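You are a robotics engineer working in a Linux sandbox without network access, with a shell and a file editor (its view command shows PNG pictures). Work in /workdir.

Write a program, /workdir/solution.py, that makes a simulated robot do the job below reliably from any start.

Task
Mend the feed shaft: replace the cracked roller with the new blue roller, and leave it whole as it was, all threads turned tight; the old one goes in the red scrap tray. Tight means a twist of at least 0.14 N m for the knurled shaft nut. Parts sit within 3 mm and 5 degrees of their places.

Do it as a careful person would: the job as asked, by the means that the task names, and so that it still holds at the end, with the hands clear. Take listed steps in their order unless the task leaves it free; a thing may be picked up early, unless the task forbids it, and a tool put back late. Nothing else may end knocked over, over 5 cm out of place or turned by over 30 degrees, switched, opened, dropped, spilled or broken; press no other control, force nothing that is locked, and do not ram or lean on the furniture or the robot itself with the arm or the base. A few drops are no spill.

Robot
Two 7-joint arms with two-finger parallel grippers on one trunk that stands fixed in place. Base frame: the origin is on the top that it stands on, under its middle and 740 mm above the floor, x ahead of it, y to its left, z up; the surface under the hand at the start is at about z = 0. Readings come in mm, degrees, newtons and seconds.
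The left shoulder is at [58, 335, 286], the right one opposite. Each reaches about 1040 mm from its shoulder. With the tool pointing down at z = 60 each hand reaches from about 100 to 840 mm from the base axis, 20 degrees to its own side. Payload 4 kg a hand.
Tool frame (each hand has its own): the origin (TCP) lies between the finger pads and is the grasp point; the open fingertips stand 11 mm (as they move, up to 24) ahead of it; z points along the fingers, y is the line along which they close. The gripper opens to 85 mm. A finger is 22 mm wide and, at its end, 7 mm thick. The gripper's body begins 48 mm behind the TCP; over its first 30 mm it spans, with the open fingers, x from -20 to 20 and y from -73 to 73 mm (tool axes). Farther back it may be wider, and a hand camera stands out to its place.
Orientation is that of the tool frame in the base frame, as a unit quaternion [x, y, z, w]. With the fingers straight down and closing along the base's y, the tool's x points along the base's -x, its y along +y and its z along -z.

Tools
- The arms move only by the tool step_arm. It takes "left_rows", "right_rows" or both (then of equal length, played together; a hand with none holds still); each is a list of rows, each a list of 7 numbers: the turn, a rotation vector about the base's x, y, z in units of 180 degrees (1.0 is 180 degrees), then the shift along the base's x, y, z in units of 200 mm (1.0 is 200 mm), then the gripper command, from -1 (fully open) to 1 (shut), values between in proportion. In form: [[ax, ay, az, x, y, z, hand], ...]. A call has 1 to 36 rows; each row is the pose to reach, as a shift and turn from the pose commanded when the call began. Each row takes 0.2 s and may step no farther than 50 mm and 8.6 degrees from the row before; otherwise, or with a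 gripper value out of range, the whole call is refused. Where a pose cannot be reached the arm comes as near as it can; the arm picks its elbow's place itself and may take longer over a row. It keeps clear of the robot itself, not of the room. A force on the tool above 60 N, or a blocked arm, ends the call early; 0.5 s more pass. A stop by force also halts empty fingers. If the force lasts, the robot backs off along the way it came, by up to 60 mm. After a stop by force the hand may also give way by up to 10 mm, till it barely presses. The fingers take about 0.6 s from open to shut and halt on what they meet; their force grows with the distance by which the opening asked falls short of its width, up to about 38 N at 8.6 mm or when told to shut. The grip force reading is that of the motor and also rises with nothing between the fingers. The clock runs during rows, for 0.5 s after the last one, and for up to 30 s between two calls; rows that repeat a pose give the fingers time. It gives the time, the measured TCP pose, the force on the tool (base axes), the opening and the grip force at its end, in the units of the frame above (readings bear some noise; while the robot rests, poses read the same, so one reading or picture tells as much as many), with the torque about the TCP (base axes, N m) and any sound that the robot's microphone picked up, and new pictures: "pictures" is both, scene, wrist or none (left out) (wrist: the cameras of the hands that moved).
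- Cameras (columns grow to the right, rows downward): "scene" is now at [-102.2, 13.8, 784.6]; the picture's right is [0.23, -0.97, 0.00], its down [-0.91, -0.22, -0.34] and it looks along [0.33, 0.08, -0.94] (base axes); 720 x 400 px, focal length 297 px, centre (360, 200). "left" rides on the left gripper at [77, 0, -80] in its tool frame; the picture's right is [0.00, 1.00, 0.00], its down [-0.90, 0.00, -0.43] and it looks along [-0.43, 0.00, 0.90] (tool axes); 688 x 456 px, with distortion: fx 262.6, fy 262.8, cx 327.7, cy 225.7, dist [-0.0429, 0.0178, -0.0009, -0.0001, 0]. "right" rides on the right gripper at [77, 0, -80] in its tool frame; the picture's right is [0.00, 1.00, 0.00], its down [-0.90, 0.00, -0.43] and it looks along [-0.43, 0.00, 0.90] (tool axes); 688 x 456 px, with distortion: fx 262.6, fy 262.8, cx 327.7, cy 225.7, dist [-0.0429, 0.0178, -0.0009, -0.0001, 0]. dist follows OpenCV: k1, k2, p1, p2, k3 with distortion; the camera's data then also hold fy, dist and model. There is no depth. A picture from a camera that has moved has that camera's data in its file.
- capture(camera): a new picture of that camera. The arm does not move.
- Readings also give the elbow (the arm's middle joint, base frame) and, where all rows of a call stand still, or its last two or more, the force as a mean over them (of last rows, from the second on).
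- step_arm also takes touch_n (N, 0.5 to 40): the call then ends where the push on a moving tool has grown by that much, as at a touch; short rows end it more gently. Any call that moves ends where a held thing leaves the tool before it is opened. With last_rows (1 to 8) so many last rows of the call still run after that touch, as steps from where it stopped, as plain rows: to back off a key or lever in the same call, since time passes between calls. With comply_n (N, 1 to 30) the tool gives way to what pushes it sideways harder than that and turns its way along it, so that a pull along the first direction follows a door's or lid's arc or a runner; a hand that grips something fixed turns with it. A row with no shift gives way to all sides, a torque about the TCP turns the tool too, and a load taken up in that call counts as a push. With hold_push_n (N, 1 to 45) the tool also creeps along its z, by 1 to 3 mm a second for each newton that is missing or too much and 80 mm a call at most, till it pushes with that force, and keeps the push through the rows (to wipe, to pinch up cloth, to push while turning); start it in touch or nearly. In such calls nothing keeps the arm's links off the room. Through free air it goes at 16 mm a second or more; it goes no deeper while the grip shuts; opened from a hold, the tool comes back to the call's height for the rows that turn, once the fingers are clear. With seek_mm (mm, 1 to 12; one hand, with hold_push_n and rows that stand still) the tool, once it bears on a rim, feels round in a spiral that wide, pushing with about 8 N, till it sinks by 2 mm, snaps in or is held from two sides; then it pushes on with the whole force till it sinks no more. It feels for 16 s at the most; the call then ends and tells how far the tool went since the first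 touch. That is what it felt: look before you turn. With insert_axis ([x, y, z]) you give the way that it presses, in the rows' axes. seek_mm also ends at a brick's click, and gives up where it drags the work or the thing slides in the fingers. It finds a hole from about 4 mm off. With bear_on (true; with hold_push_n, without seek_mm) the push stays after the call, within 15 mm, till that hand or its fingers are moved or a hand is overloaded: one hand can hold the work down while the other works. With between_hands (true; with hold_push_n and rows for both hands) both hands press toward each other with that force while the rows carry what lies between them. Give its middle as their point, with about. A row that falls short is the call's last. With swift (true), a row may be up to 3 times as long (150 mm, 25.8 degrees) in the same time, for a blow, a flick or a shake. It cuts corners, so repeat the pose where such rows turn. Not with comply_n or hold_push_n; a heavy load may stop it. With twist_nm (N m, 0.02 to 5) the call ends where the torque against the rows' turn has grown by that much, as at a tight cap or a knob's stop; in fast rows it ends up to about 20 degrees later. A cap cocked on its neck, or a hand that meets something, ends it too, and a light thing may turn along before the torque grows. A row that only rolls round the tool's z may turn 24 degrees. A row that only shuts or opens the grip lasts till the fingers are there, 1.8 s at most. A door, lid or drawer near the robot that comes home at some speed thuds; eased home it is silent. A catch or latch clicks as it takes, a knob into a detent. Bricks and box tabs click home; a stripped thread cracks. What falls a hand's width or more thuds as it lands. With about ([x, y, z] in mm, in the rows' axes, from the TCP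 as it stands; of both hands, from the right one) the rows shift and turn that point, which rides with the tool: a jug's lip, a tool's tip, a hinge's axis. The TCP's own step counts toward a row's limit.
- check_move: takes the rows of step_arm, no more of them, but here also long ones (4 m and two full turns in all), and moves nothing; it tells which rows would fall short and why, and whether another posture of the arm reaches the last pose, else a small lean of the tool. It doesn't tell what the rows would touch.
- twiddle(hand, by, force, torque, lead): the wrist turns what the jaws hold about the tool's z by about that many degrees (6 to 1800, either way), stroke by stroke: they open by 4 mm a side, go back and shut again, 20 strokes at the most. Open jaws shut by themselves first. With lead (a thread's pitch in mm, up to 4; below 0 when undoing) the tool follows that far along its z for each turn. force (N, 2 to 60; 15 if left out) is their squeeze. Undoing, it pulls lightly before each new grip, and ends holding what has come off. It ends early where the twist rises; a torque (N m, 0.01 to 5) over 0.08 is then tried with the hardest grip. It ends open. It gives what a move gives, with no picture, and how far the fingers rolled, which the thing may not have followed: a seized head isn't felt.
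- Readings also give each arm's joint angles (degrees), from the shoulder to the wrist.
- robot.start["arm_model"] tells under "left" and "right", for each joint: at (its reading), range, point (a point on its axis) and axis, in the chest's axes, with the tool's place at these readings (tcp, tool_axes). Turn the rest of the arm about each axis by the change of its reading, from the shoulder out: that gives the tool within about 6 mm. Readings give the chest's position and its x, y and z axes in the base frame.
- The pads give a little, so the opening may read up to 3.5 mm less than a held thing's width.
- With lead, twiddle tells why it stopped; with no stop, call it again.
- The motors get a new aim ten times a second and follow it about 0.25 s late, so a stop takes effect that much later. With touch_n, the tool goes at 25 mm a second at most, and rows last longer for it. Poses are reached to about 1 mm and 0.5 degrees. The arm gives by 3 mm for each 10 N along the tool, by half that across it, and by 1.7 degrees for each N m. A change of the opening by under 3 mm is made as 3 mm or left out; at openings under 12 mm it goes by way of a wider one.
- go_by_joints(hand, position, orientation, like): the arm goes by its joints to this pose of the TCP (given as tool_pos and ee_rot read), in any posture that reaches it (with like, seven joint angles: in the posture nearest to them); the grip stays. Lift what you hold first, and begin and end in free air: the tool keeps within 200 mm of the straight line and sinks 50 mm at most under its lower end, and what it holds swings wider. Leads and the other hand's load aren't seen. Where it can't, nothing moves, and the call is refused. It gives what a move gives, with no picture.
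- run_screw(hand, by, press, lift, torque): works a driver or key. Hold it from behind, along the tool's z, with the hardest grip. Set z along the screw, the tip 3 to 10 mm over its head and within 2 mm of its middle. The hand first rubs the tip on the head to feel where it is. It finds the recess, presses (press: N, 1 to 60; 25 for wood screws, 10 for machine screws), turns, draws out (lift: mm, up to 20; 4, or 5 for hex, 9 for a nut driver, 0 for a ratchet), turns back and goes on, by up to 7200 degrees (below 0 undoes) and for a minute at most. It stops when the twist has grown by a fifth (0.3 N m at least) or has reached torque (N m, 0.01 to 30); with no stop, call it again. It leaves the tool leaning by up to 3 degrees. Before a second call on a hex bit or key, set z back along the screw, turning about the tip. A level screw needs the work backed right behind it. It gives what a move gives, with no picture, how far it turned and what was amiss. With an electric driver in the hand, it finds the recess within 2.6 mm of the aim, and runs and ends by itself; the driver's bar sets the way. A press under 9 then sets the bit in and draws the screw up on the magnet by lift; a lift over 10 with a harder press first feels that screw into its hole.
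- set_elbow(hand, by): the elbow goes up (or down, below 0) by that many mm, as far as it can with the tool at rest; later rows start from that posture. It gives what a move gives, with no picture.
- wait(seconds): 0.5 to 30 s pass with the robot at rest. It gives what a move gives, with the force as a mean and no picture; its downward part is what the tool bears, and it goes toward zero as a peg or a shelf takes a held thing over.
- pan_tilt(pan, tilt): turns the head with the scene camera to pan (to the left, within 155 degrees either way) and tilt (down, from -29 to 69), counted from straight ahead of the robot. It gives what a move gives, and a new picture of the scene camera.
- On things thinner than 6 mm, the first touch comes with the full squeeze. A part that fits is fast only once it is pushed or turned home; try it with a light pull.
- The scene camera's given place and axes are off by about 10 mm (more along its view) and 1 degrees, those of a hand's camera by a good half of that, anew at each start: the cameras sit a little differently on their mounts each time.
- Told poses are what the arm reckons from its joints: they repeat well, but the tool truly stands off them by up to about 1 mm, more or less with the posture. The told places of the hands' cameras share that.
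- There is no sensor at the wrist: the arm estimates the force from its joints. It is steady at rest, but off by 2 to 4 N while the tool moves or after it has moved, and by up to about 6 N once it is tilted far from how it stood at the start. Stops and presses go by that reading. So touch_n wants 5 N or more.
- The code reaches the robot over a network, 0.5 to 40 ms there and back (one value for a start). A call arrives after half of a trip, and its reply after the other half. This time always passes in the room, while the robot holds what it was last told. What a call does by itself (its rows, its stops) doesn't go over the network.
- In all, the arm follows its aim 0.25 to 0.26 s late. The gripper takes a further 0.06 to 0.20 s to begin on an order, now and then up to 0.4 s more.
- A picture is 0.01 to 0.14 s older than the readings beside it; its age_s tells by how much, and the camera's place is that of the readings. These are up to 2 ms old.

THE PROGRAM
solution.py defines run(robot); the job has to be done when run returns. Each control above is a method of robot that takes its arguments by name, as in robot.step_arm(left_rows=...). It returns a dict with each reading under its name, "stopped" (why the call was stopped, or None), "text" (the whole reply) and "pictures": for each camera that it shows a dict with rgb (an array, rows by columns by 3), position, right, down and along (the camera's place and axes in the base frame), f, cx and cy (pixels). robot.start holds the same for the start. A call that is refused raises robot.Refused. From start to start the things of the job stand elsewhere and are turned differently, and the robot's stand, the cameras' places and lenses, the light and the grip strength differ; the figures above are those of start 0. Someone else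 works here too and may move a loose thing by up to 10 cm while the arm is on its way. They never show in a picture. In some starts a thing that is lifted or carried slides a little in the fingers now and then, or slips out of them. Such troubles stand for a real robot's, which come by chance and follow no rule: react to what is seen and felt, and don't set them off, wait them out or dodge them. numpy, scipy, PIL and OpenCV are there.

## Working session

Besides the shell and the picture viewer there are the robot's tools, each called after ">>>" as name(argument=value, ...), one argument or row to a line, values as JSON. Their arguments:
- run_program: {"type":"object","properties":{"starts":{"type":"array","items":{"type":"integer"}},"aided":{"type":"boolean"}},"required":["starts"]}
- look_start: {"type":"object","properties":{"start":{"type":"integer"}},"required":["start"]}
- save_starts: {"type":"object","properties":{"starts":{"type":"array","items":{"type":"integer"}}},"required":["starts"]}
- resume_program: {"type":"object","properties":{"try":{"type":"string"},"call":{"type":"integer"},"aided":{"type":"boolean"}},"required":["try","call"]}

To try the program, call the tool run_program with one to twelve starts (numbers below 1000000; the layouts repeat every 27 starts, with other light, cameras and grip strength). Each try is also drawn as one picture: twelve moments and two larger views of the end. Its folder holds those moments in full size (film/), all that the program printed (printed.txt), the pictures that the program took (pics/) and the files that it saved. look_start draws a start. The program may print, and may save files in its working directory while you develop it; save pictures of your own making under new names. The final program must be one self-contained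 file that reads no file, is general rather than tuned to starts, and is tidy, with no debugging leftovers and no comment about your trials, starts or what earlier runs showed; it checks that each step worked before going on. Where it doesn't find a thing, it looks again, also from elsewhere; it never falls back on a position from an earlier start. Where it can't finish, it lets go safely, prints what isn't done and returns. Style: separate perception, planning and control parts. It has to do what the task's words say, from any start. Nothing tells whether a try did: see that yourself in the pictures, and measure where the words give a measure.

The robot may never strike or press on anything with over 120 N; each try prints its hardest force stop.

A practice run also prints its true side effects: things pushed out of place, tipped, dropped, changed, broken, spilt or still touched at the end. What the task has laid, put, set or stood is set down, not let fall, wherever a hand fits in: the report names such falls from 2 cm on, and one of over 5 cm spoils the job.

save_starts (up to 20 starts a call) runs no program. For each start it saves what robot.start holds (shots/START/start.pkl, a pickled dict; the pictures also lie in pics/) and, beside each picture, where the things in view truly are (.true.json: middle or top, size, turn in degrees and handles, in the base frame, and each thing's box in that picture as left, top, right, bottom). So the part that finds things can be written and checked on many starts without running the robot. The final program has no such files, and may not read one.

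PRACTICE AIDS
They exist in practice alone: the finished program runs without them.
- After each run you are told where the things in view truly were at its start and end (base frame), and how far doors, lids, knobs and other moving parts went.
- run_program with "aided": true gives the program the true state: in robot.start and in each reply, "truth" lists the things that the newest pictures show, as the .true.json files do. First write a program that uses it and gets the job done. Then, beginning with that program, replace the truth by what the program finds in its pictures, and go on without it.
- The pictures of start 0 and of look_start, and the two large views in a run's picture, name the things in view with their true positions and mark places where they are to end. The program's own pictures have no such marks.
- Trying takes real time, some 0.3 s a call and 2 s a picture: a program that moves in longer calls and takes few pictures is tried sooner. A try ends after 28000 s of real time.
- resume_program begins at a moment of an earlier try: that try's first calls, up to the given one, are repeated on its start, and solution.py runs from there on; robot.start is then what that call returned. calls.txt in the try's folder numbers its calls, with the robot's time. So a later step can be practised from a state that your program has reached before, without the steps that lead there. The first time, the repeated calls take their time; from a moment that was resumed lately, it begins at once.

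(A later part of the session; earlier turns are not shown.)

```bash
cd /workdir && cat src/c_planning.py src/d_control.py
```

```text
# ======================================================================================
# Planning: which hand, from which side, by which way
# ======================================================================================

AZIMUTHS = np.arange(-180.0, 180.0, 10.0)
TRAVEL = SHAFT_TOP + 46             # the grip point's height on its way from place to place
HOVER = 48.0                        # how far over a part the hand stops to look
LEAST_ROOM, AMPLE_ROOM = 2.0, 25.0  # in mm to things, in degrees to joint limits
RELAY_COST, SWITCH_COST = 7.0, 8.0  # of setting a part down on the way, and of changing hands


@dataclass
class Approach:
    """A hand's way down to where a part rests or is to rest. At the nut, its wrist can roll by `stroke` either way."""
    hand: str
    hold: Hold
    rest: Rest
    poses: np.ndarray
    cost: float
    stroke: float = 0.0

    @property
    def azimuth(self):
        return self.poses[-1, 3]


def cost_of(room):
    return np.where(room < LEAST_ROOM, np.inf, 100 / (np.clip(room, 0, AMPLE_ROOM) + 2))


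def other(hand):
    return HANDS[1 - HANDS.index(hand)]


def between(start, end, count):
    """Poses on the straight way from each start to each end, the start left out."""
    share = np.arange(1, count + 1)[:, None] / count
    return start[..., None, :] + share * (end - start)[..., None, :]


def tilts_at_shaft(part):
    """Low on the shaft the hand has to lean, for the shaft to pass beside its palm."""
    return (0,) if part is NUT else (30,) if part.seat < ROLLER.seat else (0, 20)


class Planner:
    """Chooses among poses by the room that they leave. It moves nothing."""

    def __init__(self, world):
        self.world = world
        self.barred = []        # (hand, pose) that turned out not to work
        self.taken = []         # spots of the table that turned out not to be bare

    def balls(self, hand, poses, opening):
        """The centres and radii of balls that cover the hand and arm at each pose."""
        linkage = self.world.linkages[hand]
        _, elbow, wrist, _ = linkage.solve(poses)
        tcp, axes = tool_frames(poses)
        shape = np.vstack(hand_balls(opening))
        links = [elbow + share * (wrist - elbow) for share in (0, 1 / 3, 2 / 3)] + [0.7 * elbow + 0.3 * linkage.shoulder]
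        centres = tcp[..., None, :] + shape[:, :3] @ np.swapaxes(axes, -1, -2)
        return np.concatenate([centres, np.stack(links, -2)], -2), np.r_[shape[:, 3], [55] * len(links)]

    def room(self, hand, poses, opening, skip=()):
        """The least room round the arm, over the table or to a joint limit, at each pose."""
        centres, radii = self.balls(hand, poses, opening)
        body = len(hand_balls(opening)[0])
        return np.minimum.reduce([(self.world.distance(centres, (hand, *skip)) - radii).min(-1),
                                  (centres[..., :body, 2] - radii[:body]).min(-1),
                                  self.world.linkages[hand].solve(poses)[3]])

    def approaches(self, hand, hold, rest):
        """All workable ways down to a rest with this hold."""
        part, skip = hold.part, self._touchable(hand, hold.part, rest)
        if rest.lying is None:
            ends = np.array([hold.pose(rest.xy, rest.floor, azimuth) for azimuth in AZIMUTHS])
        else:
            ends = np.array([hold.pose_lying(rest, rest.lying + turn) for turn in (0, 180)])
        found = []
        for slant in {0.0, 0.0 if rest.on_shaft else np.clip(np.tan(np.radians(ends[0, 4])), -0.6, 0.6)}:
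            rise = np.minimum([TRAVEL, 150, 110, 80, HOVER, 12, 0], TRAVEL - ends[0, 2])
            poses = np.repeat(ends[:, None], len(rise), 1)
            poses[..., :3] += rise[:, None] * UP + slant * np.maximum(rise - 12, 0)[:, None] * heading(poses[..., 3])
            room, stroke = self.room(hand, poses, part.opening, skip).min(-1), np.zeros(len(ends))
            costs = cost_of(room) + abs(slant) + abs(hold.tilt) / part.height
            if part is NUT and rest.on_shaft:
                costs, stroke = self._strokes(room)
            found += [Approach(hand, hold, rest, way, cost, roll) for way, cost, roll
                      in zip(self.world.linkages[hand].unwound(poses), costs, stroke)
                      if np.isfinite(cost) and not self._is_barred(hand, way[0])]
        return found

    def room_along(self, way):
        part = way.hold.part
        return self.room(way.hand, way.poses, part.opening, self._touchable(way.hand, part, way.rest)).min()

    @staticmethod
    def _touchable(hand, part, rest):
        """What the hand may come close to at this rest. The other arm will make way."""
        return (other(hand), part) + ("shaft",) * rest.on_shaft + ("plate",) * bool(rest.floor >= PLATE[2])

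    @staticmethod
    def _strokes(room):
        """For each azimuth, the cost and the reach of the best stroke about it."""
        reaches = np.array([2, 3, 4, 5, 6, 7])
        costs = np.array([2 * cost_of(np.min([np.roll(room, k) for k in range(-n, n + 1)], 0)) + 60 / n
                          - np.min([np.roll(room, k) for k in range(-n, n + 1)], 0) / 100 for n in reaches])
        return costs.min(0) - 12, reaches[costs.argmin(0)] * (AZIMUTHS[1] - AZIMUTHS[0])

    def _is_barred(self, hand, pose):
        return any(hand == side and np.abs(wrap(pose[3:] - bad[3:])).max() < 12
                   and np.linalg.norm(pose[:3] - bad[:3]) < 25 for side, bad in self.barred)

    def holds(self, part, rest):
        """The holds with which a part can be taken from its rest."""
        if rest.lying is not None:
            return [Hold.righting(part, tilt) for tilt in (35, -60)]
        return [Hold.usual(part, tilt) for tilt in (tilts_at_shaft(part) if rest.on_shaft else (0, 20, 30, -25, -45))]

    def placings(self, hand, hold, goal):
        """The ways to put a part, held so, in the tray or on the shaft."""
        if goal == "tray":
            return self.approaches(hand, hold, Rest(self.world.tray[:2], TRAY_FLOOR))
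        if goal == "shaft" and hold.tilt in tilts_at_shaft(hold.part):
            return self.approaches(hand, hold, self.world.on_shaft(hold.part.seat))
        return []

    def pickup(self, part, goal, hand_in_use, azimuths):
        """The best way to take a part that is to go to the goal; None if there is none."""
        rest, best, least = self.world.rests[part], None, np.inf
        for hand in HANDS:
            for hold in self.holds(part, rest):
                picks = self.approaches(hand, hold, rest)
                puts = self.placings(hand, hold, goal) if picks else []
                for pick in picks:
                    onward = min((put.cost + abs(put.azimuth - pick.azimuth) / 90 for put in puts), default=np.inf)
                    cost = (pick.cost + abs(pick.azimuth - azimuths[hand]) / 200 + SWITCH_COST * (hand != hand_in_use)
                            + min(onward, RELAY_COST + 3 * cost_of(AMPLE_ROOM)))
                    if cost < least:
                        best, least = pick, cost
        return best

    def putdown(self, hand, hold, goal, pose):
        """The best way to put a held part at its goal or, failing that, on a spot from which it can get there."""
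        puts = self.placings(hand, hold, goal)
        if puts:
            return min(puts, key=lambda put: put.cost + abs(put.azimuth - pose[3]) / 90)
        part, best, least = hold.part, None, np.inf
        final = [put for side in HANDS for tilt in tilts_at_shaft(part)
                 for put in self.placings(side, Hold.usual(part, tilt), "tray" if part is CRACKED else "shaft")]
        final = min(final, key=lambda put: put.cost + SWITCH_COST * (put.hand != hand), default=None)
        for spot, spot_cost in self.parking_spots(part, pose):
            rest = Rest(spot)
            onward = 0 if final is None else min((pick.cost + abs(pick.azimuth - final.azimuth) / 90 for pick
                                                  in self.approaches(final.hand, final.hold, rest)), default=100)
            for put in self.approaches(hand, hold, rest):
                cost = spot_cost + onward + put.cost + abs(put.azimuth - pose[3]) / 90
                if cost < least:
                    best, least = put, cost
        return best

    def parking_spots(self, part, pose):
        """A spread of open spots of the table, each with a cost for being hemmed in or far off."""
        world = self.world
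        spots = world.table_points(15, 70)
        openness = np.min([world.distance(spots + z * UP, (part, *HANDS)) for z in (10, 100, 200)], 0)
        for xy in self.taken + [rest.xy for known, rest in world.rests.items() if known is SPARE]:
            openness = np.minimum(openness, np.linalg.norm(spots[:, :2] - xy, axis=-1) - 45)
        costs = (0.4 * np.maximum(60 - openness, 0) + 0.05 * np.maximum(150 - world.inside_table(spots), 0)
                 + (np.linalg.norm(spots[:, :2] - world.shaft[:2], axis=-1)
                    + np.linalg.norm(spots[:, :2] - pose[:2], axis=-1)) / 70)
        chosen = []
        for i in np.argsort(costs):
            if openness[i] > 25 and all(np.linalg.norm(spots[i, :2] - spot) > 50 for spot, _ in chosen):
                chosen.append((spots[i, :2], costs[i]))
                if len(chosen) == 14:
                    break
        return chosen

    def first_hand(self):
        """The hand that can do the most of the job."""
        world = self.world
        sites = [(NUT, world.rests[NUT]), (CRACKED, world.rests[CRACKED]), (CRACKED, Rest(world.tray[:2], TRAY_FLOOR))]
        sites += [(part, Rest(xy)) for part, xy in world.last_seen.items()]

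        def cost(hand):
            return sum(min([25] + [way.cost for hold in self.holds(part, rest) for way in self.approaches(hand, hold, rest)])
                       for part, rest in sites)

        return min(HANDS, key=cost)

    def route(self, hand, start, end, opening):
        """The poses to go through, in free air, from one pose to another; None if no way is found."""
        def room(paths):
            return in_batches(lambda poses: self.room(hand, poses, opening), paths.reshape(-1, 5)).reshape(paths.shape[:-1]).min(-1)

        wanted = min(room(np.array([start, end])) - 2, 14)
        if room(between(start, end, 24)) >= wanted:
            return [end]
        middle, offsets = (start + end) / 2, np.arange(-210, 211, 70)
        places = grid(middle[0] + offsets, middle[1] + offsets, [TRAVEL + 10, 330, 430])
        vias = np.array([(*place, azimuth, tilt) for place in np.vstack([places, start[:3] + 90 * UP, end[:3] + 90 * UP])
                         for azimuth in (start[3], middle[3], end[3]) for tilt in {0, middle[4]}])
        vias = vias[self.room(hand, vias, opening) >= wanted]
        if len(vias) == 0:
            return None
        rooms = np.minimum(room(between(start, vias, 12)), room(between(vias, end, 12)))
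        lengths = np.linalg.norm(vias - start, axis=-1) + np.linalg.norm(vias - end, axis=-1)
        best = (np.minimum(rooms, 14) - lengths / 200).argmax()
        return [vias[best], end] if rooms[best] >= min(wanted, LEAST_ROOM) else None

    def retreats(self, hand, pose, busy_poses):
        """Poses, the best first, that take an idle arm out of the other's way; none if it is clear of it."""
        busy, busy_radii = self.balls(other(hand), busy_poses, 45)
        linkage = self.world.linkages[hand]
        swing, radius, z = grid(np.arange(-165, 166, 15), (230, 300, 380, 460), (330, 430)).T
        places = linkage.shoulder * [1, 1, 0] + radius[:, None] * heading(swing) + z[:, None] * UP
        roll = np.clip(pose[3] - linkage.solve(pose)[0][0], -110, 110)
        poses = np.c_[places, swing + roll, 0 * z]
        poses = np.vstack([pose, poses[self.room(hand, poses, 85, (other(hand),)) > 15]])
        gaps = []
        for candidate in poses:
            centres, radii = self.balls(hand, candidate, 85)
            gaps.append((np.linalg.norm(busy[..., None, :] - centres, axis=-1) - busy_radii[:, None] - radii).min())
        merit = (np.minimum(gaps, 200) - np.linalg.norm(poses - pose, axis=-1) / 15
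                 + np.minimum(self.world.inside_table(poses[:, :3]), 0) / 5)
        return [] if gaps[0] > 90 else [poses[i] for i in np.argsort(-merit)[:8] if gaps[i] > gaps[0] + 20]

    def viewpoints(self, hand, camera_at, target, azimuth, count):
        """Poses, as unlike as can be, from which the hand's camera has a point in good view."""
        dx, dy, dz, turn, tilt = grid((-45, 0, 45), (-45, 0, 45), (45, 80, 130), np.arange(-75, 76, 25), (0, 25)).T
        poses = self.world.linkages[hand].unwound(np.c_[target + np.c_[dx, dy, dz], azimuth + turn, tilt])
        poses = poses[(self.room(hand, poses, 85, (other(hand),)) > 18) & (np.abs(poses[:, 3] - azimuth) < 90)]
        good, looks = [], []
        for pose in poses:
            camera = camera_at(pose)
            u, v = camera.project(target) / camera.lens["size"]
            if 0.25 < u < 0.75 and 0.15 < v < 0.52:
                good.append(pose)
                looks.append(np.r_[(target - camera.position) @ camera.axes, 70 * heading(pose[3]), 2 * pose[4]])
        chosen = [int(np.linalg.norm(np.array(good) - np.r_[target + 45 * UP, azimuth, 0], axis=-1).argmin())] if good else []
        while 0 < len(chosen) < min(count, len(good)):
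            gaps = np.linalg.norm(np.array(looks)[:, None] - np.array(looks)[chosen], axis=-1).min(-1)
            chosen.append(int(gaps.argmax()))
        return sorted((good[i] for i in chosen), key=lambda pose: pose[3])

    def lookout(self, hand, camera_at, pose, points, weights):
        """The pose from which the hand's camera sees the most of these points of the table, and their weight."""
        places = self.world.table_points(70, 40)
        places = places[np.argsort(np.linalg.norm(places - points[weights.argmax()], axis=-1))[:40]]
        poses = np.array([(*place[:2], TRAVEL + 30, azimuth, 0) for place in places for azimuth in AZIMUTHS[::4]])
        poses = self.world.linkages[hand].unwound(poses[self.room(hand, poses, 85, (other(hand),)) > 15])
        shown = []
        for candidate in poses:
            camera = camera_at(candidate)
            shown.append(camera.frames(points, 25) & (camera.project(points)[:, 1] < 0.6 * camera.lens["size"][1])
                         & (np.linalg.norm(points - camera.position, axis=-1) < SIGHT))
        best, most, merit = None, 0.0, 0.0
        for i in np.argsort([-weights[mask].sum() for mask in shown])[:24]:
            seen = weights[shown[i]][self.world.in_sight(camera_at(poses[i]).position, points[shown[i]], HANDS)].sum()
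            if seen / (1 + np.linalg.norm(poses[i] - pose) / 1000) > merit:
                best, most, merit = poses[i], seen, seen / (1 + np.linalg.norm(poses[i] - pose) / 1000)
        return best, most


# ======================================================================================
# Control: one arm's moves, grip and camera
# ======================================================================================

ROW_TURN, ROW_ROLL = 7.2, 21.0      # degrees in one row: any turn, and a pure roll of the wrist
CALL_ROWS = 30


class Setback(Exception):
    """A step did not work out, but can be tried again."""


class Unfinished(Exception):
    """The job cannot be finished."""


class Arm:
    """Moves a hand through poses, keeping track of the pose that the robot was last told."""

    def __init__(self, robot, hand, world):
        self.robot, self.hand, self.world = robot, hand, world
        self.opening = 85.0     # as told; 0 is shut
        self.hold = None
        self.mount = None       # the error of its camera's mount, once measured
        self._note(robot.start)
        self._adopt_reading()
        camera = Camera.of(robot.start["pictures"][hand])
        self._camera = Camera(camera.lens, (camera.position - self.tcp) @ self.axes, self.axes.T @ camera.axes)

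    @property
    def pose(self):
        """The pose as told."""
        return self.world.linkages[self.hand].unwound(pose_of(self.tcp, self.axes), self._reading("joint angles")[6])

    @property
    def measured(self):
        """The pose as read."""
        pose = pose_of(self.read_tcp, self.read_axes)
        pose[3] = self.pose[3] + wrap(pose[3] - self.pose[3])
        return pose

    def grips(self, part):
        return -5 < self.width - part.diameter < 2.5

    def move(self, poses, step=40.0, touch=None):
        """Go straight through the poses, `step` a row. Tells whether a touch of that force ended it."""
        path = [self.pose]
        for pose in np.reshape(poses, (-1, 5)):
            change = pose - path[-1]
            count = max(np.linalg.norm(change[:3]) / step, np.linalg.norm(change[3:]) / ROW_TURN, 1)
            path += list(between(path[-1], pose, int(np.ceil(count))))
        path = np.array(path[1:] + path[-1:] * (step > 10))
        for first in range(0, len(path), CALL_ROWS):
            start = self.tcp
            if self._play(*tool_frames(path[first:first + CALL_ROWS]), **({"touch_n": touch} if touch else {})):
                if touch is None:
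                    raise Setback(f"the {self.hand} arm was stopped on its way")
                if np.linalg.norm((path[-1] - path[0])[:2]) < 0.1 and np.linalg.norm((self.tcp - start)[:2]) < 4:
                    self.tcp, self.axes = np.r_[tool_frames(path[-1])[0][:2], self.tcp[2]], tool_frames(path[-1])[1]
                return True
        if np.linalg.norm(self.read_tcp - self.tcp) > 8:
            self._adopt_reading()
            raise Setback(f"the {self.hand} arm fell short")
        return False

    def shift(self, by, step, touch=None):
        return self.move(self.pose + np.r_[by, 0, 0], step, touch)

    def settle(self, pose):
        """Go to a pose in free air, and make up for what the readings say is missing."""
        self.move(pose, step=15)
        for _ in range(2):
            if np.linalg.norm((self.measured - pose)[:2]) > 0.8:
                self._adopt_reading()
                self.move(pose, step=5)

    def resync(self):
        """In free air: take the readings as the pose told, if the two have drifted apart."""
        error = np.abs(self.measured - self.pose)
        if error[:3].max() > 1.6 or error[3:].max() > 1.2 or abs(self.read_axes[2, 1] - self.axes[2, 1]) > 0.02:
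            self._adopt_reading()

    def jaws(self, opening):
        self.opening = opening
        self._play(self.tcp[None], self.axes[None])

    def roll(self, by, rise, opening, twist=None):
        """Set the jaws, then roll the wrist, rising a little. Tells whether that much twist ended it."""
        self.opening = opening
        share = np.linspace(0, 1, int(np.ceil(abs(by) / ROW_ROLL)) + 1)[:, None]
        up = -self.axes[:, 2]
        axes = Rotation.from_rotvec(share * by * up, degrees=True).as_matrix() @ self.axes
        return self._play(self.tcp + share * rise * up, axes, **({"twist_nm": twist} if twist else {}))

    def seek(self, width):
        """Feel round, pressing down, till the held part sinks."""
        self._play(np.tile(self.tcp, (3, 1)), np.tile(self.axes, (3, 1, 1)),
                   hold_push_n=8, seek_mm=width, insert_axis=[0, 0, -1])
        self._adopt_reading()

    def can_follow(self, poses):
        """Whether the robot reckons that the hand can go through these poses."""
        path = [self.pose]
        for pose in poses:
            path += list(between(path[-1], pose, int(np.linalg.norm((pose - path[-1])[3:]) / 45) + 1))
        reply = self.robot.check_move(**{f"{self.hand}_rows": self._rows(*tool_frames(path[1:]))})
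        return "would fall short" not in reply["text"]

    def camera_at(self, pose):
        tcp, axes = tool_frames(pose)
        return Camera(self._camera.lens, tcp + axes @ self._camera.position, axes @ self._camera.axes)

    def look(self):
        picture = self.robot.capture(camera=self.hand)["pictures"][self.hand]
        camera = Camera.of(picture) if self.mount is None else Camera.of(picture).remounted(self.mount)
        fingers = hand_balls(self.width)[1]
        fingers[:, :3] = self.read_tcp + fingers[:, :3] @ self.read_axes.T
        return View(picture, camera, self.world.open_table(camera, self.hand), fingers)

    def _reading(self, name):
        return np.array(self._reply[f"{self.hand}_{name}"], float)

    def _note(self, reply):
        self._reply = reply
        self.read_tcp = self._reading("tool_pos")
        self.read_axes = Rotation.from_quat(self._reading("ee_rot")).as_matrix()
        self.width = float(self._reading("grip_width"))
        self.world.arms[self.hand] = (self._reading("elbow"), self.read_tcp, self.read_axes)

    def _adopt_reading(self):
        self.tcp, self.axes = self.read_tcp, self.read_axes

    def _rows(self, tcps, axes):
        turns = Rotation.from_matrix(axes @ self.axes.T).as_rotvec(degrees=True)
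        for i in range(1, len(turns)):
            if np.linalg.norm(turns[i] - turns[i - 1]) > 180:
                turns[i] -= 360 * unit(turns[i])
        return np.c_[turns / 180, (tcps - self.tcp) / 200, np.full(len(tcps), 1 - 2 * self.opening / 85)].tolist()

    def _play(self, tcps, axes, **options):
        """One call of step_arm. Tells whether it was stopped early."""
        self._note(self.robot.step_arm(**{f"{self.hand}_rows": self._rows(tcps, axes)}, **options))
        self.tcp, self.axes = tcps[-1], axes[-1]
        stopped = self._reply["stopped"]
        if stopped:
            self._adopt_reading()
        if self.hold and (not self.grips(self.hold.part) or "left the tool" in (stopped or "")):
            part, self.hold = self.hold.part, None
            self.world.last_seen[part] = self.measured[:2]
            raise Setback(f"the {part.name} has slipped from the fingers")
        return bool(stopped)
```

```bash
cd /workdir && cat src/e_job.py
```

```text
# ======================================================================================
# The job
# ======================================================================================

STEPS = ([(part, "table") for part in (NUT, PULLEY, BUSH, ROLLER, SPACER)] + [(CRACKED, "tray")]
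         + [(part, "shaft") for part in (SPARE, SPACER, ROLLER, BUSH, PULLEY, NUT)])
ATTEMPTS = 10
SEATING_TWIST = 0.2


class Job:
    """Takes the parts to their goals one by one, checking each step and trying again after a setback."""

    def __init__(self, robot):
        self.robot = robot
        self.world = World({hand: Linkage(robot.start, hand) for hand in HANDS})
        self.planner = Planner(self.world)
        self.arms = {hand: Arm(robot, hand, self.world) for hand in HANDS}
        self.arm = None         # the one at work
        self.way = None         # the approach that it is on, if it is not at the height for travel
        self.gripped_at = None  # where its camera saw the held part when it took it, in the tool's axes
        self.nut_tight = False
        self.steps = list(STEPS)

    def run(self):
        self.survey()
        while self.steps:
            self.deliver(*self.steps[0])
            self.steps.pop(0)
        self.withdraw()

    def deliver(self, part, goal):
        for _ in range(ATTEMPTS):
            try:
                if self.arm.hold is None:
                    self.ascend()
                    if self.arm.mount is None:
                        self.measure_shaft()
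                    for needed in dict.fromkeys([SPARE, part]):
                        if needed not in self.world.rests:
                            self.search(needed)
                    if self.is_at(part, goal):
                        return
                    self.fetch(part, goal)
                self.ascend()
                self.put(goal)
                if self.is_at(part, goal):
                    return
            except Setback as setback:
                print(f"Trying again: {setback}.")
        raise Unfinished(f"the {part.name} could not be brought to the {goal}")

    def is_at(self, part, goal):
        rest = self.world.rests.get(part)
        if rest is None or rest.on_shaft != (goal == "shaft"):
            return False
        if goal == "shaft":
            return abs(rest.floor - part.seat) < 2 and (part is not NUT or self.nut_tight)
        return goal == "table" or rest.floor == TRAY_FLOOR

    # ---- finding things ----

    def survey(self):
        """Find the fixed things with the head's camera, and choose the hand to begin with."""
        views, ahead = [], grid(np.arange(100, 300, 10), np.arange(-250, 250, 10), 0)
        for turn in (-25, 25, 0, -70, 70):
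            pan = float(np.clip(self.robot.start["head pan, tilt"][0] + turn, -150, 150))
            picture = self.robot.pan_tilt(pan=pan, tilt=69)["pictures"]["scene"]
            views.insert(0, View(picture, Camera.of(picture), ahead))
            if len(views) >= 3 and survey(views, self.world):
                break
        else:
            raise Unfinished("the shaft, the tray and the leaflet were not all found")
        spare = glimpse_spare(views[0], self.world)
        if spare is not None:
            self.world.last_seen[SPARE] = spare
        self.arm = self.arms[self.planner.first_hand()]

    def measure_shaft(self):
        """Correct the survey from close by, and with that the mount of the hand's camera."""
        arm, world = self.arm, self.world
        ways = self.planner.approaches(arm.hand, Hold.usual(NUT, 0), world.rests[NUT])
        azimuth = min(ways, key=lambda way: way.cost).azimuth if ways else arm.pose[3]
        high = np.r_[world.shaft[:2], LEAFLET[2]]
        for pose in self.planner.viewpoints(arm.hand, arm.camera_at, high, azimuth, 3):
            self.travel(pose, 85)
            xy = find_shaft_top(arm.look(), world.shaft[:2])
            if xy is not None:
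                break
        else:
            raise Unfinished("the hand's camera does not find the shaft")
        world.shift(xy - world.shaft[:2])
        views, xy = self.calibrate(NUT, azimuth)
        world.shift(xy - world.shaft[:2])
        refine_survey(views, world)

    def calibrate(self, part, azimuth):
        """Measure the mount of the hand's camera on a part. Gives the views and the part's xy."""
        arm, rest = self.arm, self.world.rests[part]
        poses = self.planner.viewpoints(arm.hand, arm.camera_at, rest.centre(part) + part.height / 2 * UP, azimuth, 5)
        if poses and abs(poses[-1][3] - arm.pose[3]) < abs(poses[0][3] - arm.pose[3]):
            poses.reverse()
        views = []
        for pose in poses:
            self.travel(pose, 85)
            views.append(arm.look())
        result = fit_mount(views, part, rest)
        if result is None:
            raise Setback(f"the {arm.hand} camera could not be measured on the {part.name}")
        arm.mount, xy = result
        return views, xy

    def notice_changes(self, view):
        """Bring the places of the tray and the loose parts up to date, as far as the view has them."""
        world = self.world
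        if tray_has_moved(view, world):
            place, fit = find_tray(view, world)
            if fit > GOOD_FIT:
                world.tray = place
        for part, rest in list(world.rests.items()):
            if not rest.on_shaft and has_gone(view, world, part):
                self.relocate(view, part)

    def relocate(self, view, part):
        """Look for a part that is not where it was; if this view does not show it, it counts as lost."""
        self.world.last_seen[part] = self.world.rests.pop(part).xy
        rest = find_part(view, self.world, part, self.world.last_seen[part])
        if rest:
            self.world.rests[part] = rest

    def search(self, part):
        """Look over the shaft and the table, beginning where the part was last seen, till it is found."""
        world = self.world
        near = world.last_seen.get(part, world.shaft[:2])
        if part in world.last_seen and self.look_on_shaft(part):
            return
        points = world.table_points(25, 10)
        points = points[world.distance(points + 15 * UP, (*HANDS, "tray", "plate")) > 10] + 10 * UP
        weights = 1 / (1 + (np.linalg.norm(points[:, :2] - near, axis=-1) / 120) ** 3)
        for _ in range(16):
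            arms = [arm for arm in self.arms.values() if arm is self.arm or arm.mount is not None or _ >= 4]
            offers = [(*self.planner.lookout(arm.hand, arm.camera_at, arm.pose, points, weights), arm) for arm in arms]
            pose, _, self.arm = max(offers, key=lambda offer: offer[1] * (3 if offer[2] is self.arm else 1))
            if pose is None:
                break
            self.travel(pose, 85)
            view = self.arm.look()
            self.notice_changes(view)
            rest = find_part(view, world, part)
            if rest:
                world.rests[part] = rest
                return
            weights[in_view(view, world, points)] *= 0.02
        raise Unfinished(f"the {part.name} was not found")

    def look_on_shaft(self, part):
        """See whether a lost part has slid down the shaft."""
        arm, world = self.arm, self.world
        below = max([rest.floor + known.height for known, rest in world.rests.items() if rest.on_shaft] + [SPARE.seat])
        if np.linalg.norm(world.last_seen[part] - world.shaft[:2]) > 40:
            return False
        ways = self.planner.approaches(arm.hand, Hold.usual(part, tilts_at_shaft(part)[0]), world.on_shaft(part.seat))
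        if not ways:
            return False
        self.travel(min(ways, key=lambda way: way.cost + abs(way.azimuth - arm.pose[3]) / 30).poses[0], 85)
        height = find_on_shaft(arm.look(), world, part, below)
        if height is not None:
            world.rests[part] = world.on_shaft(height)
        return height is not None

    # ---- getting about ----

    def travel(self, pose, opening=None):
        """Take the working hand to a pose in free air, with the other arm out of its way."""
        arm = self.arm
        arm.resync()
        self.make_way(between(arm.pose, pose, 5))
        if opening is not None:
            arm.opening = opening
        route = self.planner.route(arm.hand, arm.pose, pose, max(arm.opening, arm.width))
        if route is None or not arm.can_follow(route):
            self.planner.barred.append((arm.hand, pose))
            raise Setback(f"there is no free way for the {arm.hand} arm")
        for leg in route:
            arm.move(leg)

    def make_way(self, poses):
        """Move the idle arm aside, if the working one would come near it at these poses."""
        idle = self.arms[other(self.arm.hand)]
        idle.resync()
        for pose in self.planner.retreats(idle.hand, idle.pose, poses):
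            route = self.planner.route(idle.hand, idle.pose, pose, idle.width)
            if route and idle.can_follow(route):
                for leg in route:
                    idle.move(leg)
                return

    def begin(self, way, opening=None):
        """Go to the top of an approach, and make sure that the hand can get down it."""
        top = way.poses[0]
        sweep = [way.poses[-1] + [0, 0, 0, side * way.stroke, 0] for side in (-1, 1) if way.stroke]
        self.make_way(np.vstack([between(self.arm.pose, top, 5), way.poses, *sweep]))
        self.travel(top, opening)
        if not self.arm.can_follow([*way.poses[1:], *sweep]):
            self.planner.barred.append((way.hand, top))
            raise Setback(f"the {way.hand} arm cannot get down to the {way.hold.part.name}'s place from this side")
        self.way = way

    def ascend(self):
        """Go back up the approach that the hand is on."""
        arm, way = self.arm, self.way
        if way is None:
            return
        if arm.hold is None and arm.opening < way.hold.part.opening:
            arm.jaws(way.hold.part.opening)
        if way.rest.on_shaft:
            clear = SHAFT_TOP + 5 + way.hold.below - arm.pose[2]
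            if arm.hold and clear > 0 and arm.shift(clear * UP, 5, touch=25):
                raise Setback(f"the {way.hold.part.name} sticks on the shaft")
            arm.shift(max(TRAVEL - arm.pose[2], 0) * UP, 20)
        else:
            arm.move([pose for pose in way.poses[::-1] if pose[2] > arm.pose[2] + 1], step=30)
        self.way = None

    # ---- taking a part ----

    def fetch(self, part, goal):
        way = self.planner.pickup(part, goal, self.arm.hand, {hand: arm.pose[3] for hand, arm in self.arms.items()})
        if way is None:
            raise Unfinished(f"no hand can get at the {part.name}")
        self.arm = self.arms[way.hand]
        if self.arm.mount is None:
            xy = self.calibrate(part, way.azimuth)[1]
            if not way.rest.on_shaft:
                way.poses[:, :2] += xy - way.rest.xy
                way.rest.xy = xy
        self.begin(way, part.opening)
        if way.rest.on_shaft:
            self.take_from_shaft(way)
        else:
            self.take_from_table(way)

    def take_from_table(self, way):
        arm, part = self.arm, way.hold.part
        arm.move(way.poses[1:-2])
        self.aim(way, -3)
        if arm.move(way.poses[-2:], step=5, touch=12):
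            self.relocate(arm.look(), part)
            raise Setback(f"the fingers met something over the {part.name}")
        self.aim(way, -1)
        self.grasp(way)

    def aim(self, way, stage):
        """Look at the part from this stage of the approach, and move the approach and the hand onto it."""
        arm, part = self.arm, way.hold.part
        view = arm.look()
        rest, fit = refit(view, part, way.rest, 14 if stage < -1 else 6)
        if fit < POOR_FIT:
            self.relocate(view, part)
            raise Setback(f"the {part.name} is not where it was")
        self.world.rests[part] = rest
        self.notice_changes(view)
        way.poses[:, :2] += rest.xy - way.rest.xy
        if rest.lying is not None:
            way.poses[:, 3] += wrap(rest.lying - way.rest.lying)
        way.rest = rest
        if self.planner.room_along(way) < 0:
            raise Setback(f"there is no room for the hand at the {part.name}")
        if np.abs(arm.measured - way.poses[stage])[[0, 1, 3]].max() > 1:
            arm.settle(way.poses[stage])

    def grasp(self, way):
        """Shut the jaws on the part, and see how it sits in them."""
        arm, part = self.arm, way.hold.part
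        if arm.opening:
            arm.jaws(0)
        rest = self.world.rests.pop(part)
        if not arm.grips(part):
            self.world.last_seen[part] = rest.xy
            raise Setback(f"the jaws shut at {arm.width:.0f} mm, which is not the {part.name}")
        arm.hold = way.hold
        self.gripped_at = None
        if not rest.on_shaft and rest.lying is None:
            view, pose = arm.look(), arm.measured
            seen = refit(view, part, rest, 4)[0]
            arm.hold = replace(way.hold, out=(seen.xy - pose[:2]) @ heading(pose[3])[:2], below=pose[2] - rest.floor)
            self.gripped_at = fit_held(view, arm.hold, pose)

    def take_from_shaft(self, way):
        arm, part = self.arm, way.hold.part
        arm.move(way.poses[-1] + [0, 0, min(15, TRAVEL - way.poses[-1, 2]), 0, 0], step=15)
        if arm.move(way.poses[-1], step=5, touch=15):
            raise Setback(f"the fingers met something over the {part.name}")
        if part is NUT:
            self.unscrew(way)
        self.grasp(way)

    def unscrew(self, way):
        """Undo the nut stroke by stroke, till a light pull lifts it."""
        arm, rest = self.arm, self.world.rests[NUT]
        self.nut_tight = False
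        stroke = 2 * way.stroke
        arm.roll(-way.stroke, 0, NUT.opening)
        for _ in range(int(10 * 360 / stroke)):
            rise = min(PITCH * stroke / 360, THREAD_START - rest.floor)
            arm.roll(stroke, rise, 0)
            if not arm.grips(NUT):
                return
            rest.floor += rise
            if rest.floor > THREAD_START - 0.8 * PITCH and not arm.shift(10 * UP, 2, touch=8):
                return
            arm.roll(-stroke, 0, NUT.opening)
            self.recentre(way.hold.pose(rest.xy, rest.floor, way.azimuth - way.stroke))
        raise Setback("the nut does not come off")

    def recentre(self, pose):
        """With open jaws between two strokes: go back to the stroke's start if the hand has strayed."""
        self.arm.resync()
        if np.abs(self.arm.pose - pose).max() > 0.3:
            self.arm.move(pose, step=5)

    # ---- putting it down ----

    def put(self, goal):
        arm = self.arm
        way = self.planner.putdown(arm.hand, arm.hold, goal, arm.pose)
        if way is None:
            raise Unfinished(f"there is no place to put the {arm.hold.part.name}")
        self.begin(way)
        view = arm.look()
        self.notice_slide(view, way)
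        self.notice_changes(view)
        if not way.rest.on_shaft:
            self.set_down(way, view)
        elif way.hold.part is NUT:
            self.screw_on(way)
        else:
            self.slide_on(way)

    def notice_slide(self, view, way):
        """Make up for it if the part has slid in the fingers."""
        arm = self.arm
        if self.gripped_at is None:
            return
        seen = fit_held(view, arm.hold, arm.measured)
        out, up = seen - self.gripped_at
        print("slide", np.round([out, up], 1))
        if abs(out - 0.9 * up) > 1.5 or abs(up) > 3:
            self.gripped_at = seen
            arm.hold = way.hold = replace(arm.hold, out=arm.hold.out + out, below=arm.hold.below - up)
            way.poses[:, :3] -= out * heading(way.azimuth) + up * UP

    def underside(self):
        """The height of the held part's underside."""
        return self.arm.hold.base(self.arm.measured)[2]

    def lower(self, height, step, touch):
        """Lower the held part till its underside is at this height. Tells whether it touched before."""
        return self.arm.shift((height + self.arm.hold.below - self.arm.pose[2]) * UP, step, touch)

    def release(self, rest):
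        part, self.arm.hold = self.arm.hold.part, None
        self.world.rests[part] = rest
        self.arm.jaws(part.opening)

    def set_down(self, way, view):
        """Stand the held part on the table or in the tray."""
        arm, part, floor = self.arm, way.hold.part, way.rest.floor
        self.check_spot(way, view)
        arm.move(way.poses[1:-2])
        if floor == TRAY_FLOOR:
            view = arm.look()
            self.notice_changes(view)
            self.check_spot(way, view)
        touched = arm.move(way.poses[-2], step=10, touch=10 if floor == TRAY_FLOOR else None)
        for _ in range(3):
            before = self.underside()
            touched = self.lower(floor - 8, 2, touch=5)
            if not touched or self.underside() < floor + 2 or self.underside() > before - 1.5:
                break
        if not touched or self.underside() > floor + 9:
            self.planner.taken.append(way.rest.xy)
            raise Setback(f"the {part.name} did not come to stand at the right height")
        self.release(Rest(arm.hold.base(arm.measured)[:2], floor))
        arm.move(way.poses[-2:-4:-1], step=20)
        view = arm.look()
        self.notice_changes(view)
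        if part in self.world.rests:
            rest, fit = refit(view, part, self.world.rests[part], 8)
            if fit < POOR_FIT:
                self.relocate(view, part)
                raise Setback(f"the {part.name} does not stand where it was put")
            self.world.rests[part] = rest

    def check_spot(self, way, view):
        """Make sure that the tray is still there, or that the spot of the table is bare."""
        if way.rest.floor == TRAY_FLOOR:
            if np.linalg.norm(self.world.tray[:2] - way.rest.xy) > 8:
                raise Setback("the tray has been moved")
        elif not is_bare(view, np.r_[way.rest.xy, 0] + np.vstack([circle(r, 0) for r in (8, 20, 32)])):
            self.planner.taken.append(way.rest.xy)
            raise Setback("the spot for the part is not bare")

    def meet_shaft(self, way, depth):
        """Bring the held part's bore over the shaft's end, and down to this height, feeling for the way."""
        arm, part = self.arm, way.hold.part
        arm.settle(arm.hold.pose(way.rest.xy, SHAFT_TOP + 5, way.azimuth))
        self.lower(depth - 4, 2.5, touch=6)
        for width in (4, 4, 7):
            if self.underside() < depth:
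                break
            arm.seek(width if self.underside() > THREAD_START - 3 else 2)
        if self.underside() >= depth:
            raise Setback(f"the {part.name} does not go onto the shaft")

    def slide_on(self, way):
        """Put the held part on the shaft and take it down to its seat."""
        part = way.hold.part
        self.meet_shaft(way, SHAFT_SHOULDER - 5)
        for _ in range(3):
            if self.underside() > part.seat + 1.5:
                self.lower(part.seat - 4, 5, touch=12)
        if self.underside() > part.seat + 5:
            raise Setback(f"the {part.name} does not go down to its seat")
        self.release(self.world.on_shaft(part.seat))

    def screw_on(self, way):
        """Set the nut on its thread, run it down stroke by stroke, and tighten it."""
        arm, stroke = self.arm, 2 * way.stroke
        self.meet_shaft(way, THREAD_START + 2.5)
        hold, rest = replace(arm.hold, out=0.0), self.world.on_shaft(THREAD_START)
        arm.shift(-UP, 5)
        arm.roll(way.stroke, 0, 0)
        arm.hold, self.world.rests[NUT] = None, rest
        for _ in range(int(8.5 * 360 / stroke)):
            start = arm.pose[3]
            met_twist = arm.roll(-stroke, -min(PITCH * stroke / 360, rest.floor - NUT.seat), 0, twist=SEATING_TWIST)
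            rest.floor = max(rest.floor - PITCH * (start - arm.pose[3]) / 360, NUT.seat)
            if not arm.grips(NUT):
                break
            if met_twist and rest.floor < NUT.seat + PITCH:
                self.tighten(way)
                return
            arm.roll(way.azimuth + way.stroke - arm.pose[3], 0, NUT.opening)
            self.recentre(hold.pose(rest.xy, rest.floor, way.azimuth + way.stroke))
        self.world.last_seen[NUT] = self.world.rests.pop(NUT).xy
        raise Setback("the nut does not run down its thread")

    def tighten(self, way):
        self.world.rests[NUT].floor = NUT.seat
        self.nut_tight = True

    # ---- ending ----

    def withdraw(self):
        self.ascend()
        self.arm.shift(50 * UP, 30)

    def give_up(self, reason):
        """Put down what is held, clear the hands, and tell what is left to do."""
        try:
            if self.arm and self.arm.hold:
                self.ascend()
                self.put("table")
            if self.arm:
                self.ascend()
        except (Setback, Unfinished, self.robot.Refused) as trouble:
            print(f"The hand could not be cleared: {trouble}.")
        print(f"Not finished: {reason}.")
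        print("Left to do: " + ", ".join(f"{part.name} to the {goal}" for part, goal in self.steps) + ".")


def run(robot):
    job = Job(robot)
    try:
        job.run()
    except (Setback, Unfinished, robot.Refused) as reason:
        job.give_up(reason)
    else:
        print("Done: the new roller is on the shaft, the nut is tight, and the cracked roller is in the tray.")
```

```bash
cd /workdir && cat dev/tail.py dev/torque.py dev/build.sh dev/ld.py dev/util.py dev/mc.py; cat /tmp/a.py
```

```text
# ---- development only ----
import json, traceback, time
np.set_printoptions(suppress=True, linewidth=200, precision=1)
class Log:
    def __init__(s,robot): s.r=robot; s.start=robot.start; s.Refused=robot.Refused; s.n=0; s.t=0; s.f=open('log.jsonl','w'); s.truth={}
    def __getattr__(s,name):
        fn=getattr(s.r,name)
        def call(**kw):
            s.n+=1; r=fn(**kw); s.t=r.get('t',s.t); s.last=r
            s.f.write(json.dumps(dict(n=s.n,call=name,kw=kw,reply={k:v for k,v in r.items() if k!='pictures'},pics=list(r.get('pictures',{})),stack=[f.name for f in traceback.extract_stack()[-8:-1]]),default=lambda o:np.asarray(o).tolist())+'\n'); s.f.flush()
            if r.get('heard'): print('   heard',s.n,r['heard'])
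            if name=='check_move' and 'would fall short' in r['text']: print('   check',s.n,r['text'][:400].replace('\n',' / '))
            return r
        return call
def _trace(cls,name,fmt):
    fn=getattr(cls,name)
    def wrapped(self,*a,**k):
        r=fn(self,*a,**k); print(f'[{self.robot.n} {self.robot.t:.0f}s] {name}',fmt(self,r,*a)); return r
    setattr(cls,name,wrapped)
_w=lambda s:f'shaft {s.world.shaft} tray {s.world.tray} leaf {s.world.leaflet} table {s.world.table} spare {s.world.rests.get(SPARE)} hand {s.arm.hand}'
_trace(Job,'survey',lambda s,r:_w(s)); _trace(Job,'measure_shaft',lambda s,r:_w(s))
_trace(Job,'calibrate',lambda s,r,*a:f'{s.arm.mount.round(2).tolist()} {r[1]} views {len(r[0])}')
_trace(Job,'begin',lambda s,r,way,*a:f'{way.hand} {way.hold.part.name} {way.poses[-1]} stroke {way.stroke} q {s.arm._reading("joint angles").round()}')
_trace(Job,'grasp',lambda s,r,way:f'w {s.arm.width} out {s.arm.hold.out:.1f} below {s.arm.hold.below:.1f} ({way.hold.below:.1f}) ref {s.gripped_at}')
_trace(Job,'meet_shaft',lambda s,r,*a:f'{s.underside():.1f}')
_trace(Job,'search',lambda s,r,p:f'{p.name} {s.world.rests[p]}')
_trace(Job,'relocate',lambda s,r,v,p:f'{p.name} {s.world.rests.get(p)}')
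_trace(Arm,'seek',lambda s,r,w:f'{w} -> {s.hold.base(s.measured)}')
_trace(Job,'deliver',lambda s,r,p,g:f'DONE {p.name} {s.world.rests[p]}')
_release=Job.release
def _rel(self,rest): print(f'   release at {self.arm.hold.base(self.arm.measured)} F {self.arm._reading("wrist_force")}'); _release(self,rest)
Job.release=_rel
_run=run
def run(robot):
    t0=time.time(); robot=Log(robot)
    try: _run(robot)
    except Exception: print(traceback.format_exc())
    print('end',robot.n,robot.t,'real',round(time.time()-t0))
def _tighten(self,way):
    arm=self.arm; rb=self.robot
    def show(tag):
        r=rb.wait(seconds=.8); T=[t for t in rb.capture(camera=arm.hand).get('truth',[]) if 'nut' in t['name']] if tag!='x' else []
        print('   tq',tag,'az %.1f %.1f'%(arm.pose[3],arm.measured[3]),'M',r[arm.hand+'_moment'],'F',r[arm.hand+'_wrist_force'],[(t['centre'][2],t['yaw']) for t in T])
    show('stop'); arm.jaws(NUT.opening); show('open')
    arm.roll(way.azimuth+way.stroke-arm.pose[3],0,NUT.opening); self.recentre(way.hold.pose(way.rest.xy,NUT.seat,way.azimuth+way.stroke)); show('back'); arm.jaws(0); show('shut')
    for k in range(int(TQ_STEPS)):
        arm.roll(-5,0,0); show('x' if k%2==0 else 'turn')
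    arm.jaws(NUT.opening); show('open')
    self.world.rests[NUT].floor=NUT.seat; self.nut_tight=True
TQ_STEPS=22
Job.tighten=_tighten
#!/bin/sh
cd /workdir; cat src/[a-e]_*.py "$@" > solution.py; python3 -c "import ast;ast.parse(open('solution.py').read())"; python3 -m pyflakes solution.py 2>/dev/null; wc -l solution.py
import sys,pickle,glob,json,time,os
sys.path.insert(0,'/workdir/dev')
import util
_src=''.join(open(f).read() for f in sorted(glob.glob('/workdir/src/[a-e]_*.py')))
open('/tmp/all.py','w').write(_src); exec(compile(_src,'/tmp/all.py','exec'))
np.set_printoptions(suppress=True,linewidth=220,precision=2)
def start(s): return pickle.load(open(f'/workdir/shots/{s}/start.pkl','rb'))
def layout(s):
    th={}
    for c in ['scene','left','right']:
        for t in json.load(open(f'/workdir/shots/{s}/pics/000_{c}.true.json'))['things']:
            th[(t['name'],tuple(t.get('centre',t.get('top'))))]=t
    L=list(th.values()); g=lambda n:[t for t in L if t['name']==n]; pl=lambda t:np.array([*t.get('centre',t.get('top'))[:2],t['yaw']])
    return dict(shaft=pl(g('knurled shaft nut')[0]),leaflet=pl(g('leaflet')[0]),tray=pl(g('feed scrap')[0]),spare=pl([t for t in g('blue roller') if t['centre'][2]<20][0]))
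def draw(im,cam,P,col,closed=True):
    cv2.polylines(im,[(cam.project(np.array(P,float))*16).astype(np.int32)],closed,col,1,cv2.LINE_AA,4)
def rect(h,z): return np.array([[-h[0],-h[1],z],[h[0],-h[1],z],[h[0],h[1],z],[-h[0],h[1],z]],float)
def dense(P):
    return np.vstack([np.linspace(a,b,12) for a,b in zip(P,np.roll(P,-1,0))])
def drawworld(im,cam,w):
    if w.table is not None: draw(im,cam,dense(placed(w.table,rect(TABLE,0))),(0,255,255))
    if w.shaft is None: return
    draw(im,cam,dense(placed(w.shaft,rect(PLATE,8))),(255,255,0)); draw(im,cam,placed(w.shaft,circle(14,183)),(255,0,255)); draw(im,cam,dense(placed(w.tray,rect(TRAY,30))),(0,255,0))
    L=rect(LEAFLET,0); L[2:,2]=265; L[2:,1]=LEAFLET_LEAN-LEAFLET[1]; draw(im,cam,dense(placed(w.leaflet,L)),(255,0,0))
def sheet(ims,cols,out='/workdir/pics/m.png',sc=1):
    ims=list(ims)
    while len(ims)%cols: ims.append(np.zeros_like(ims[0]))
    cv2.imwrite(out,cv2.resize(np.vstack([np.hstack(ims[i:i+cols]) for i in range(0,len(ims),cols)])[:,:,::-1],None,fx=sc,fy=sc,interpolation=cv2.INTER_AREA if sc<1 else cv2.INTER_CUBIC))

NAMES={'knurled shaft nut':NUT,'belt pulley':PULLEY,'brass bush':BUSH,'blue roller':ROLLER,'long spacer':SPACER,'cracked roller':CRACKED}
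def fingers_of(rep,hand):
    R=Rotation.from_quat(rep[hand+'_ee_rot']).as_matrix(); b=hand_balls(rep[hand+'_grip_width'])[1]
    return np.c_[rep[hand+'_tool_pos']+b[:,:3]@R.T,b[:,3]]
def drawpart(im,v,part,c,axis=UP,col=(255,0,255)):
    for P,cl in ((circle(part.diameter/2,part.height/2,count=40),True),(circle(BORE,part.height/2),True),(circle(part.diameter/2,-part.height/2,-80,80),False)):
        draw(im,v.camera,part_points(v,np.array(c,float)[None],axis,P)[0],col,cl)
import json,cv2,numpy as np,pickle
def load(f):
    d=json.load(open(f[:-4]+'.json')); d={k:(np.array(v,float) if isinstance(v,list) else v) for k,v in d.items()}
    d['rgb']=cv2.imread(f)[:,:,::-1].copy(); return d
def proj(c,P):
    P=np.asarray(P,float)-c['position']; z=P@c['along']; x=P@c['right']/z; y=P@c['down']/z
    if 'dist' in c:
        k1,k2,p1,p2,k3=c['dist']; r=x*x+y*y; g=1+k1*r+k2*r*r
        x,y=x*g+2*p1*x*y+p2*(r+2*x*x), y*g+p1*(r+2*y*y)+2*p2*x*y
    return np.stack([c['f']*x+c['cx'],c.get('fy',c['f'])*y+c['cy']],-1)
def ray(c,u,v):
    K=np.array([[c['f'],0,c['cx']],[0,c.get('fy',c['f']),c['cy']],[0,0,1]])
    x,y=cv2.undistortPoints(np.array([[[u,v]]],float),K,np.array(c.get('dist',np.zeros(5))))[0,0]
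    d=c['along']+x*c['right']+y*c['down']; return d/np.linalg.norm(d)
def onz(c,u,v,z=0):
    d=ray(c,u,v); return c['position']+d*(z-c['position'][2])/d[2]
def tri(obs):
    A=np.zeros((3,3));b=np.zeros(3)
    for c,u,v in obs:
        d=ray(c,u,v);M=np.eye(3)-np.outer(d,d);A+=M;b+=M@c['position']
    return np.linalg.solve(A,b)
def ortho(c,x0=-300,x1=800,y0=-900,y1=900,res=3,z=0):
    X,Y=np.meshgrid(np.arange(x1,x0,-res),np.arange(y1,y0,-res),indexing='ij')
    uv=proj(c,np.stack([X,Y,np.full_like(X,z)],-1)).astype(np.float32)
    return cv2.remap(c['rgb'],uv[...,0],uv[...,1],cv2.INTER_LINEAR)
import glob,os
def runlog(run):
    L=[json.loads(l) for l in open(run+'/log.jsonl')]
    files={c:sorted(f for f in glob.glob(f'{run}/pics/*_{c}.png') if not os.path.basename(f).startswith('000_')) for c in ('left','right','scene')}
    for c in files: files[c].sort(key=lambda f:int(os.path.basename(f).split('_')[0]))
    for e in L: e['files']={c:files[c].pop(0) for c in e['pics'] if files[c]}
    return {e['n']:e for e in L}
import sys,subprocess; sys.path.insert(0,'dev')
from util import *
run,cols,sc,crop=sys.argv[1:5]; L=runlog(run); fs=[]
for n in sys.argv[5:]:
    for f in L[int(n)]['files'].values(): fs.append(f+('' if crop=='-' else ':'+crop))
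subprocess.run(['python3','dev/mont.py','pics/m.png',cols,sc]+fs)
exec(open('/workdir/dev/p1.py').read().split("if __name__")[0])
for s in range(27):
    st=start(s); p=st['pictures']['scene']; L=layout(s)
    v=View(p,Camera.of(p),grid(np.arange(100,300,10),np.arange(-250,250,10),0)); w=mkworld(s)[1]; survey([v],w); r=glimpse_spare(v,w)
    print(s,None if r is None else (r-L['spare'][:2]-(w.shaft-L['shaft'])[:2]).round(),end='; ')
# false and true positives of find_part in hand views
L=util.runlog('runs/006_start0'); m=np.load('dev/mount0.npy')[:6]; w=mkworld(0)[1]; print()
for n in (45,47,57,69,81,83,93,95,105,109,114,122,127,135,140,147,152,159,164,172,177):
    e=L[n]; p=util.load(e['files']['right']); cam=Camera.of(p).remounted(m); w.rests={}
    T=[t for t in e['reply']['truth'] if t['name'] in NAMES]
    w.rests={q:w.on_shaft(q.seat) for q in STACK if any(t['centre'][2]>60 and t['centre'][2]<185 and NAMES[t['name']] is q for t in T)}
    v=View(p,cam,w.open_table(cam,'right'),fingers_of(e['reply'],'right')); out=[]; t0=time.time()
    for q in STACK:
        keep=w.rests.pop(q,None) if q is not ROLLER else None; r=find_part(v,w,q)
        if keep: w.rests[q]=keep
        tr=[t['centre'] for t in T if NAMES[t['name']] is q and t['centre'][2]<30]
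        if r or tr: out.append(q.name[-6:]+':'+('MISS%.0f'%np.linalg.norm(tr[0]-cam.position) if r is None else ('ok' if any(np.linalg.norm(r.xy-c[:2])<4 for c in tr) and r.lying is None else f'FALSE{r.xy.round()}{r.lying}')+'%.2f'%score_colours(v,q,r.centre(q)[None],r.axis())[0]))
    print(n,' '.join(out),'%.1fs'%(time.time()-t0))
```

```bash
cd /workdir && dev/build.sh dev/tail.py dev/torque.py
```

```text
1726 solution.py
```

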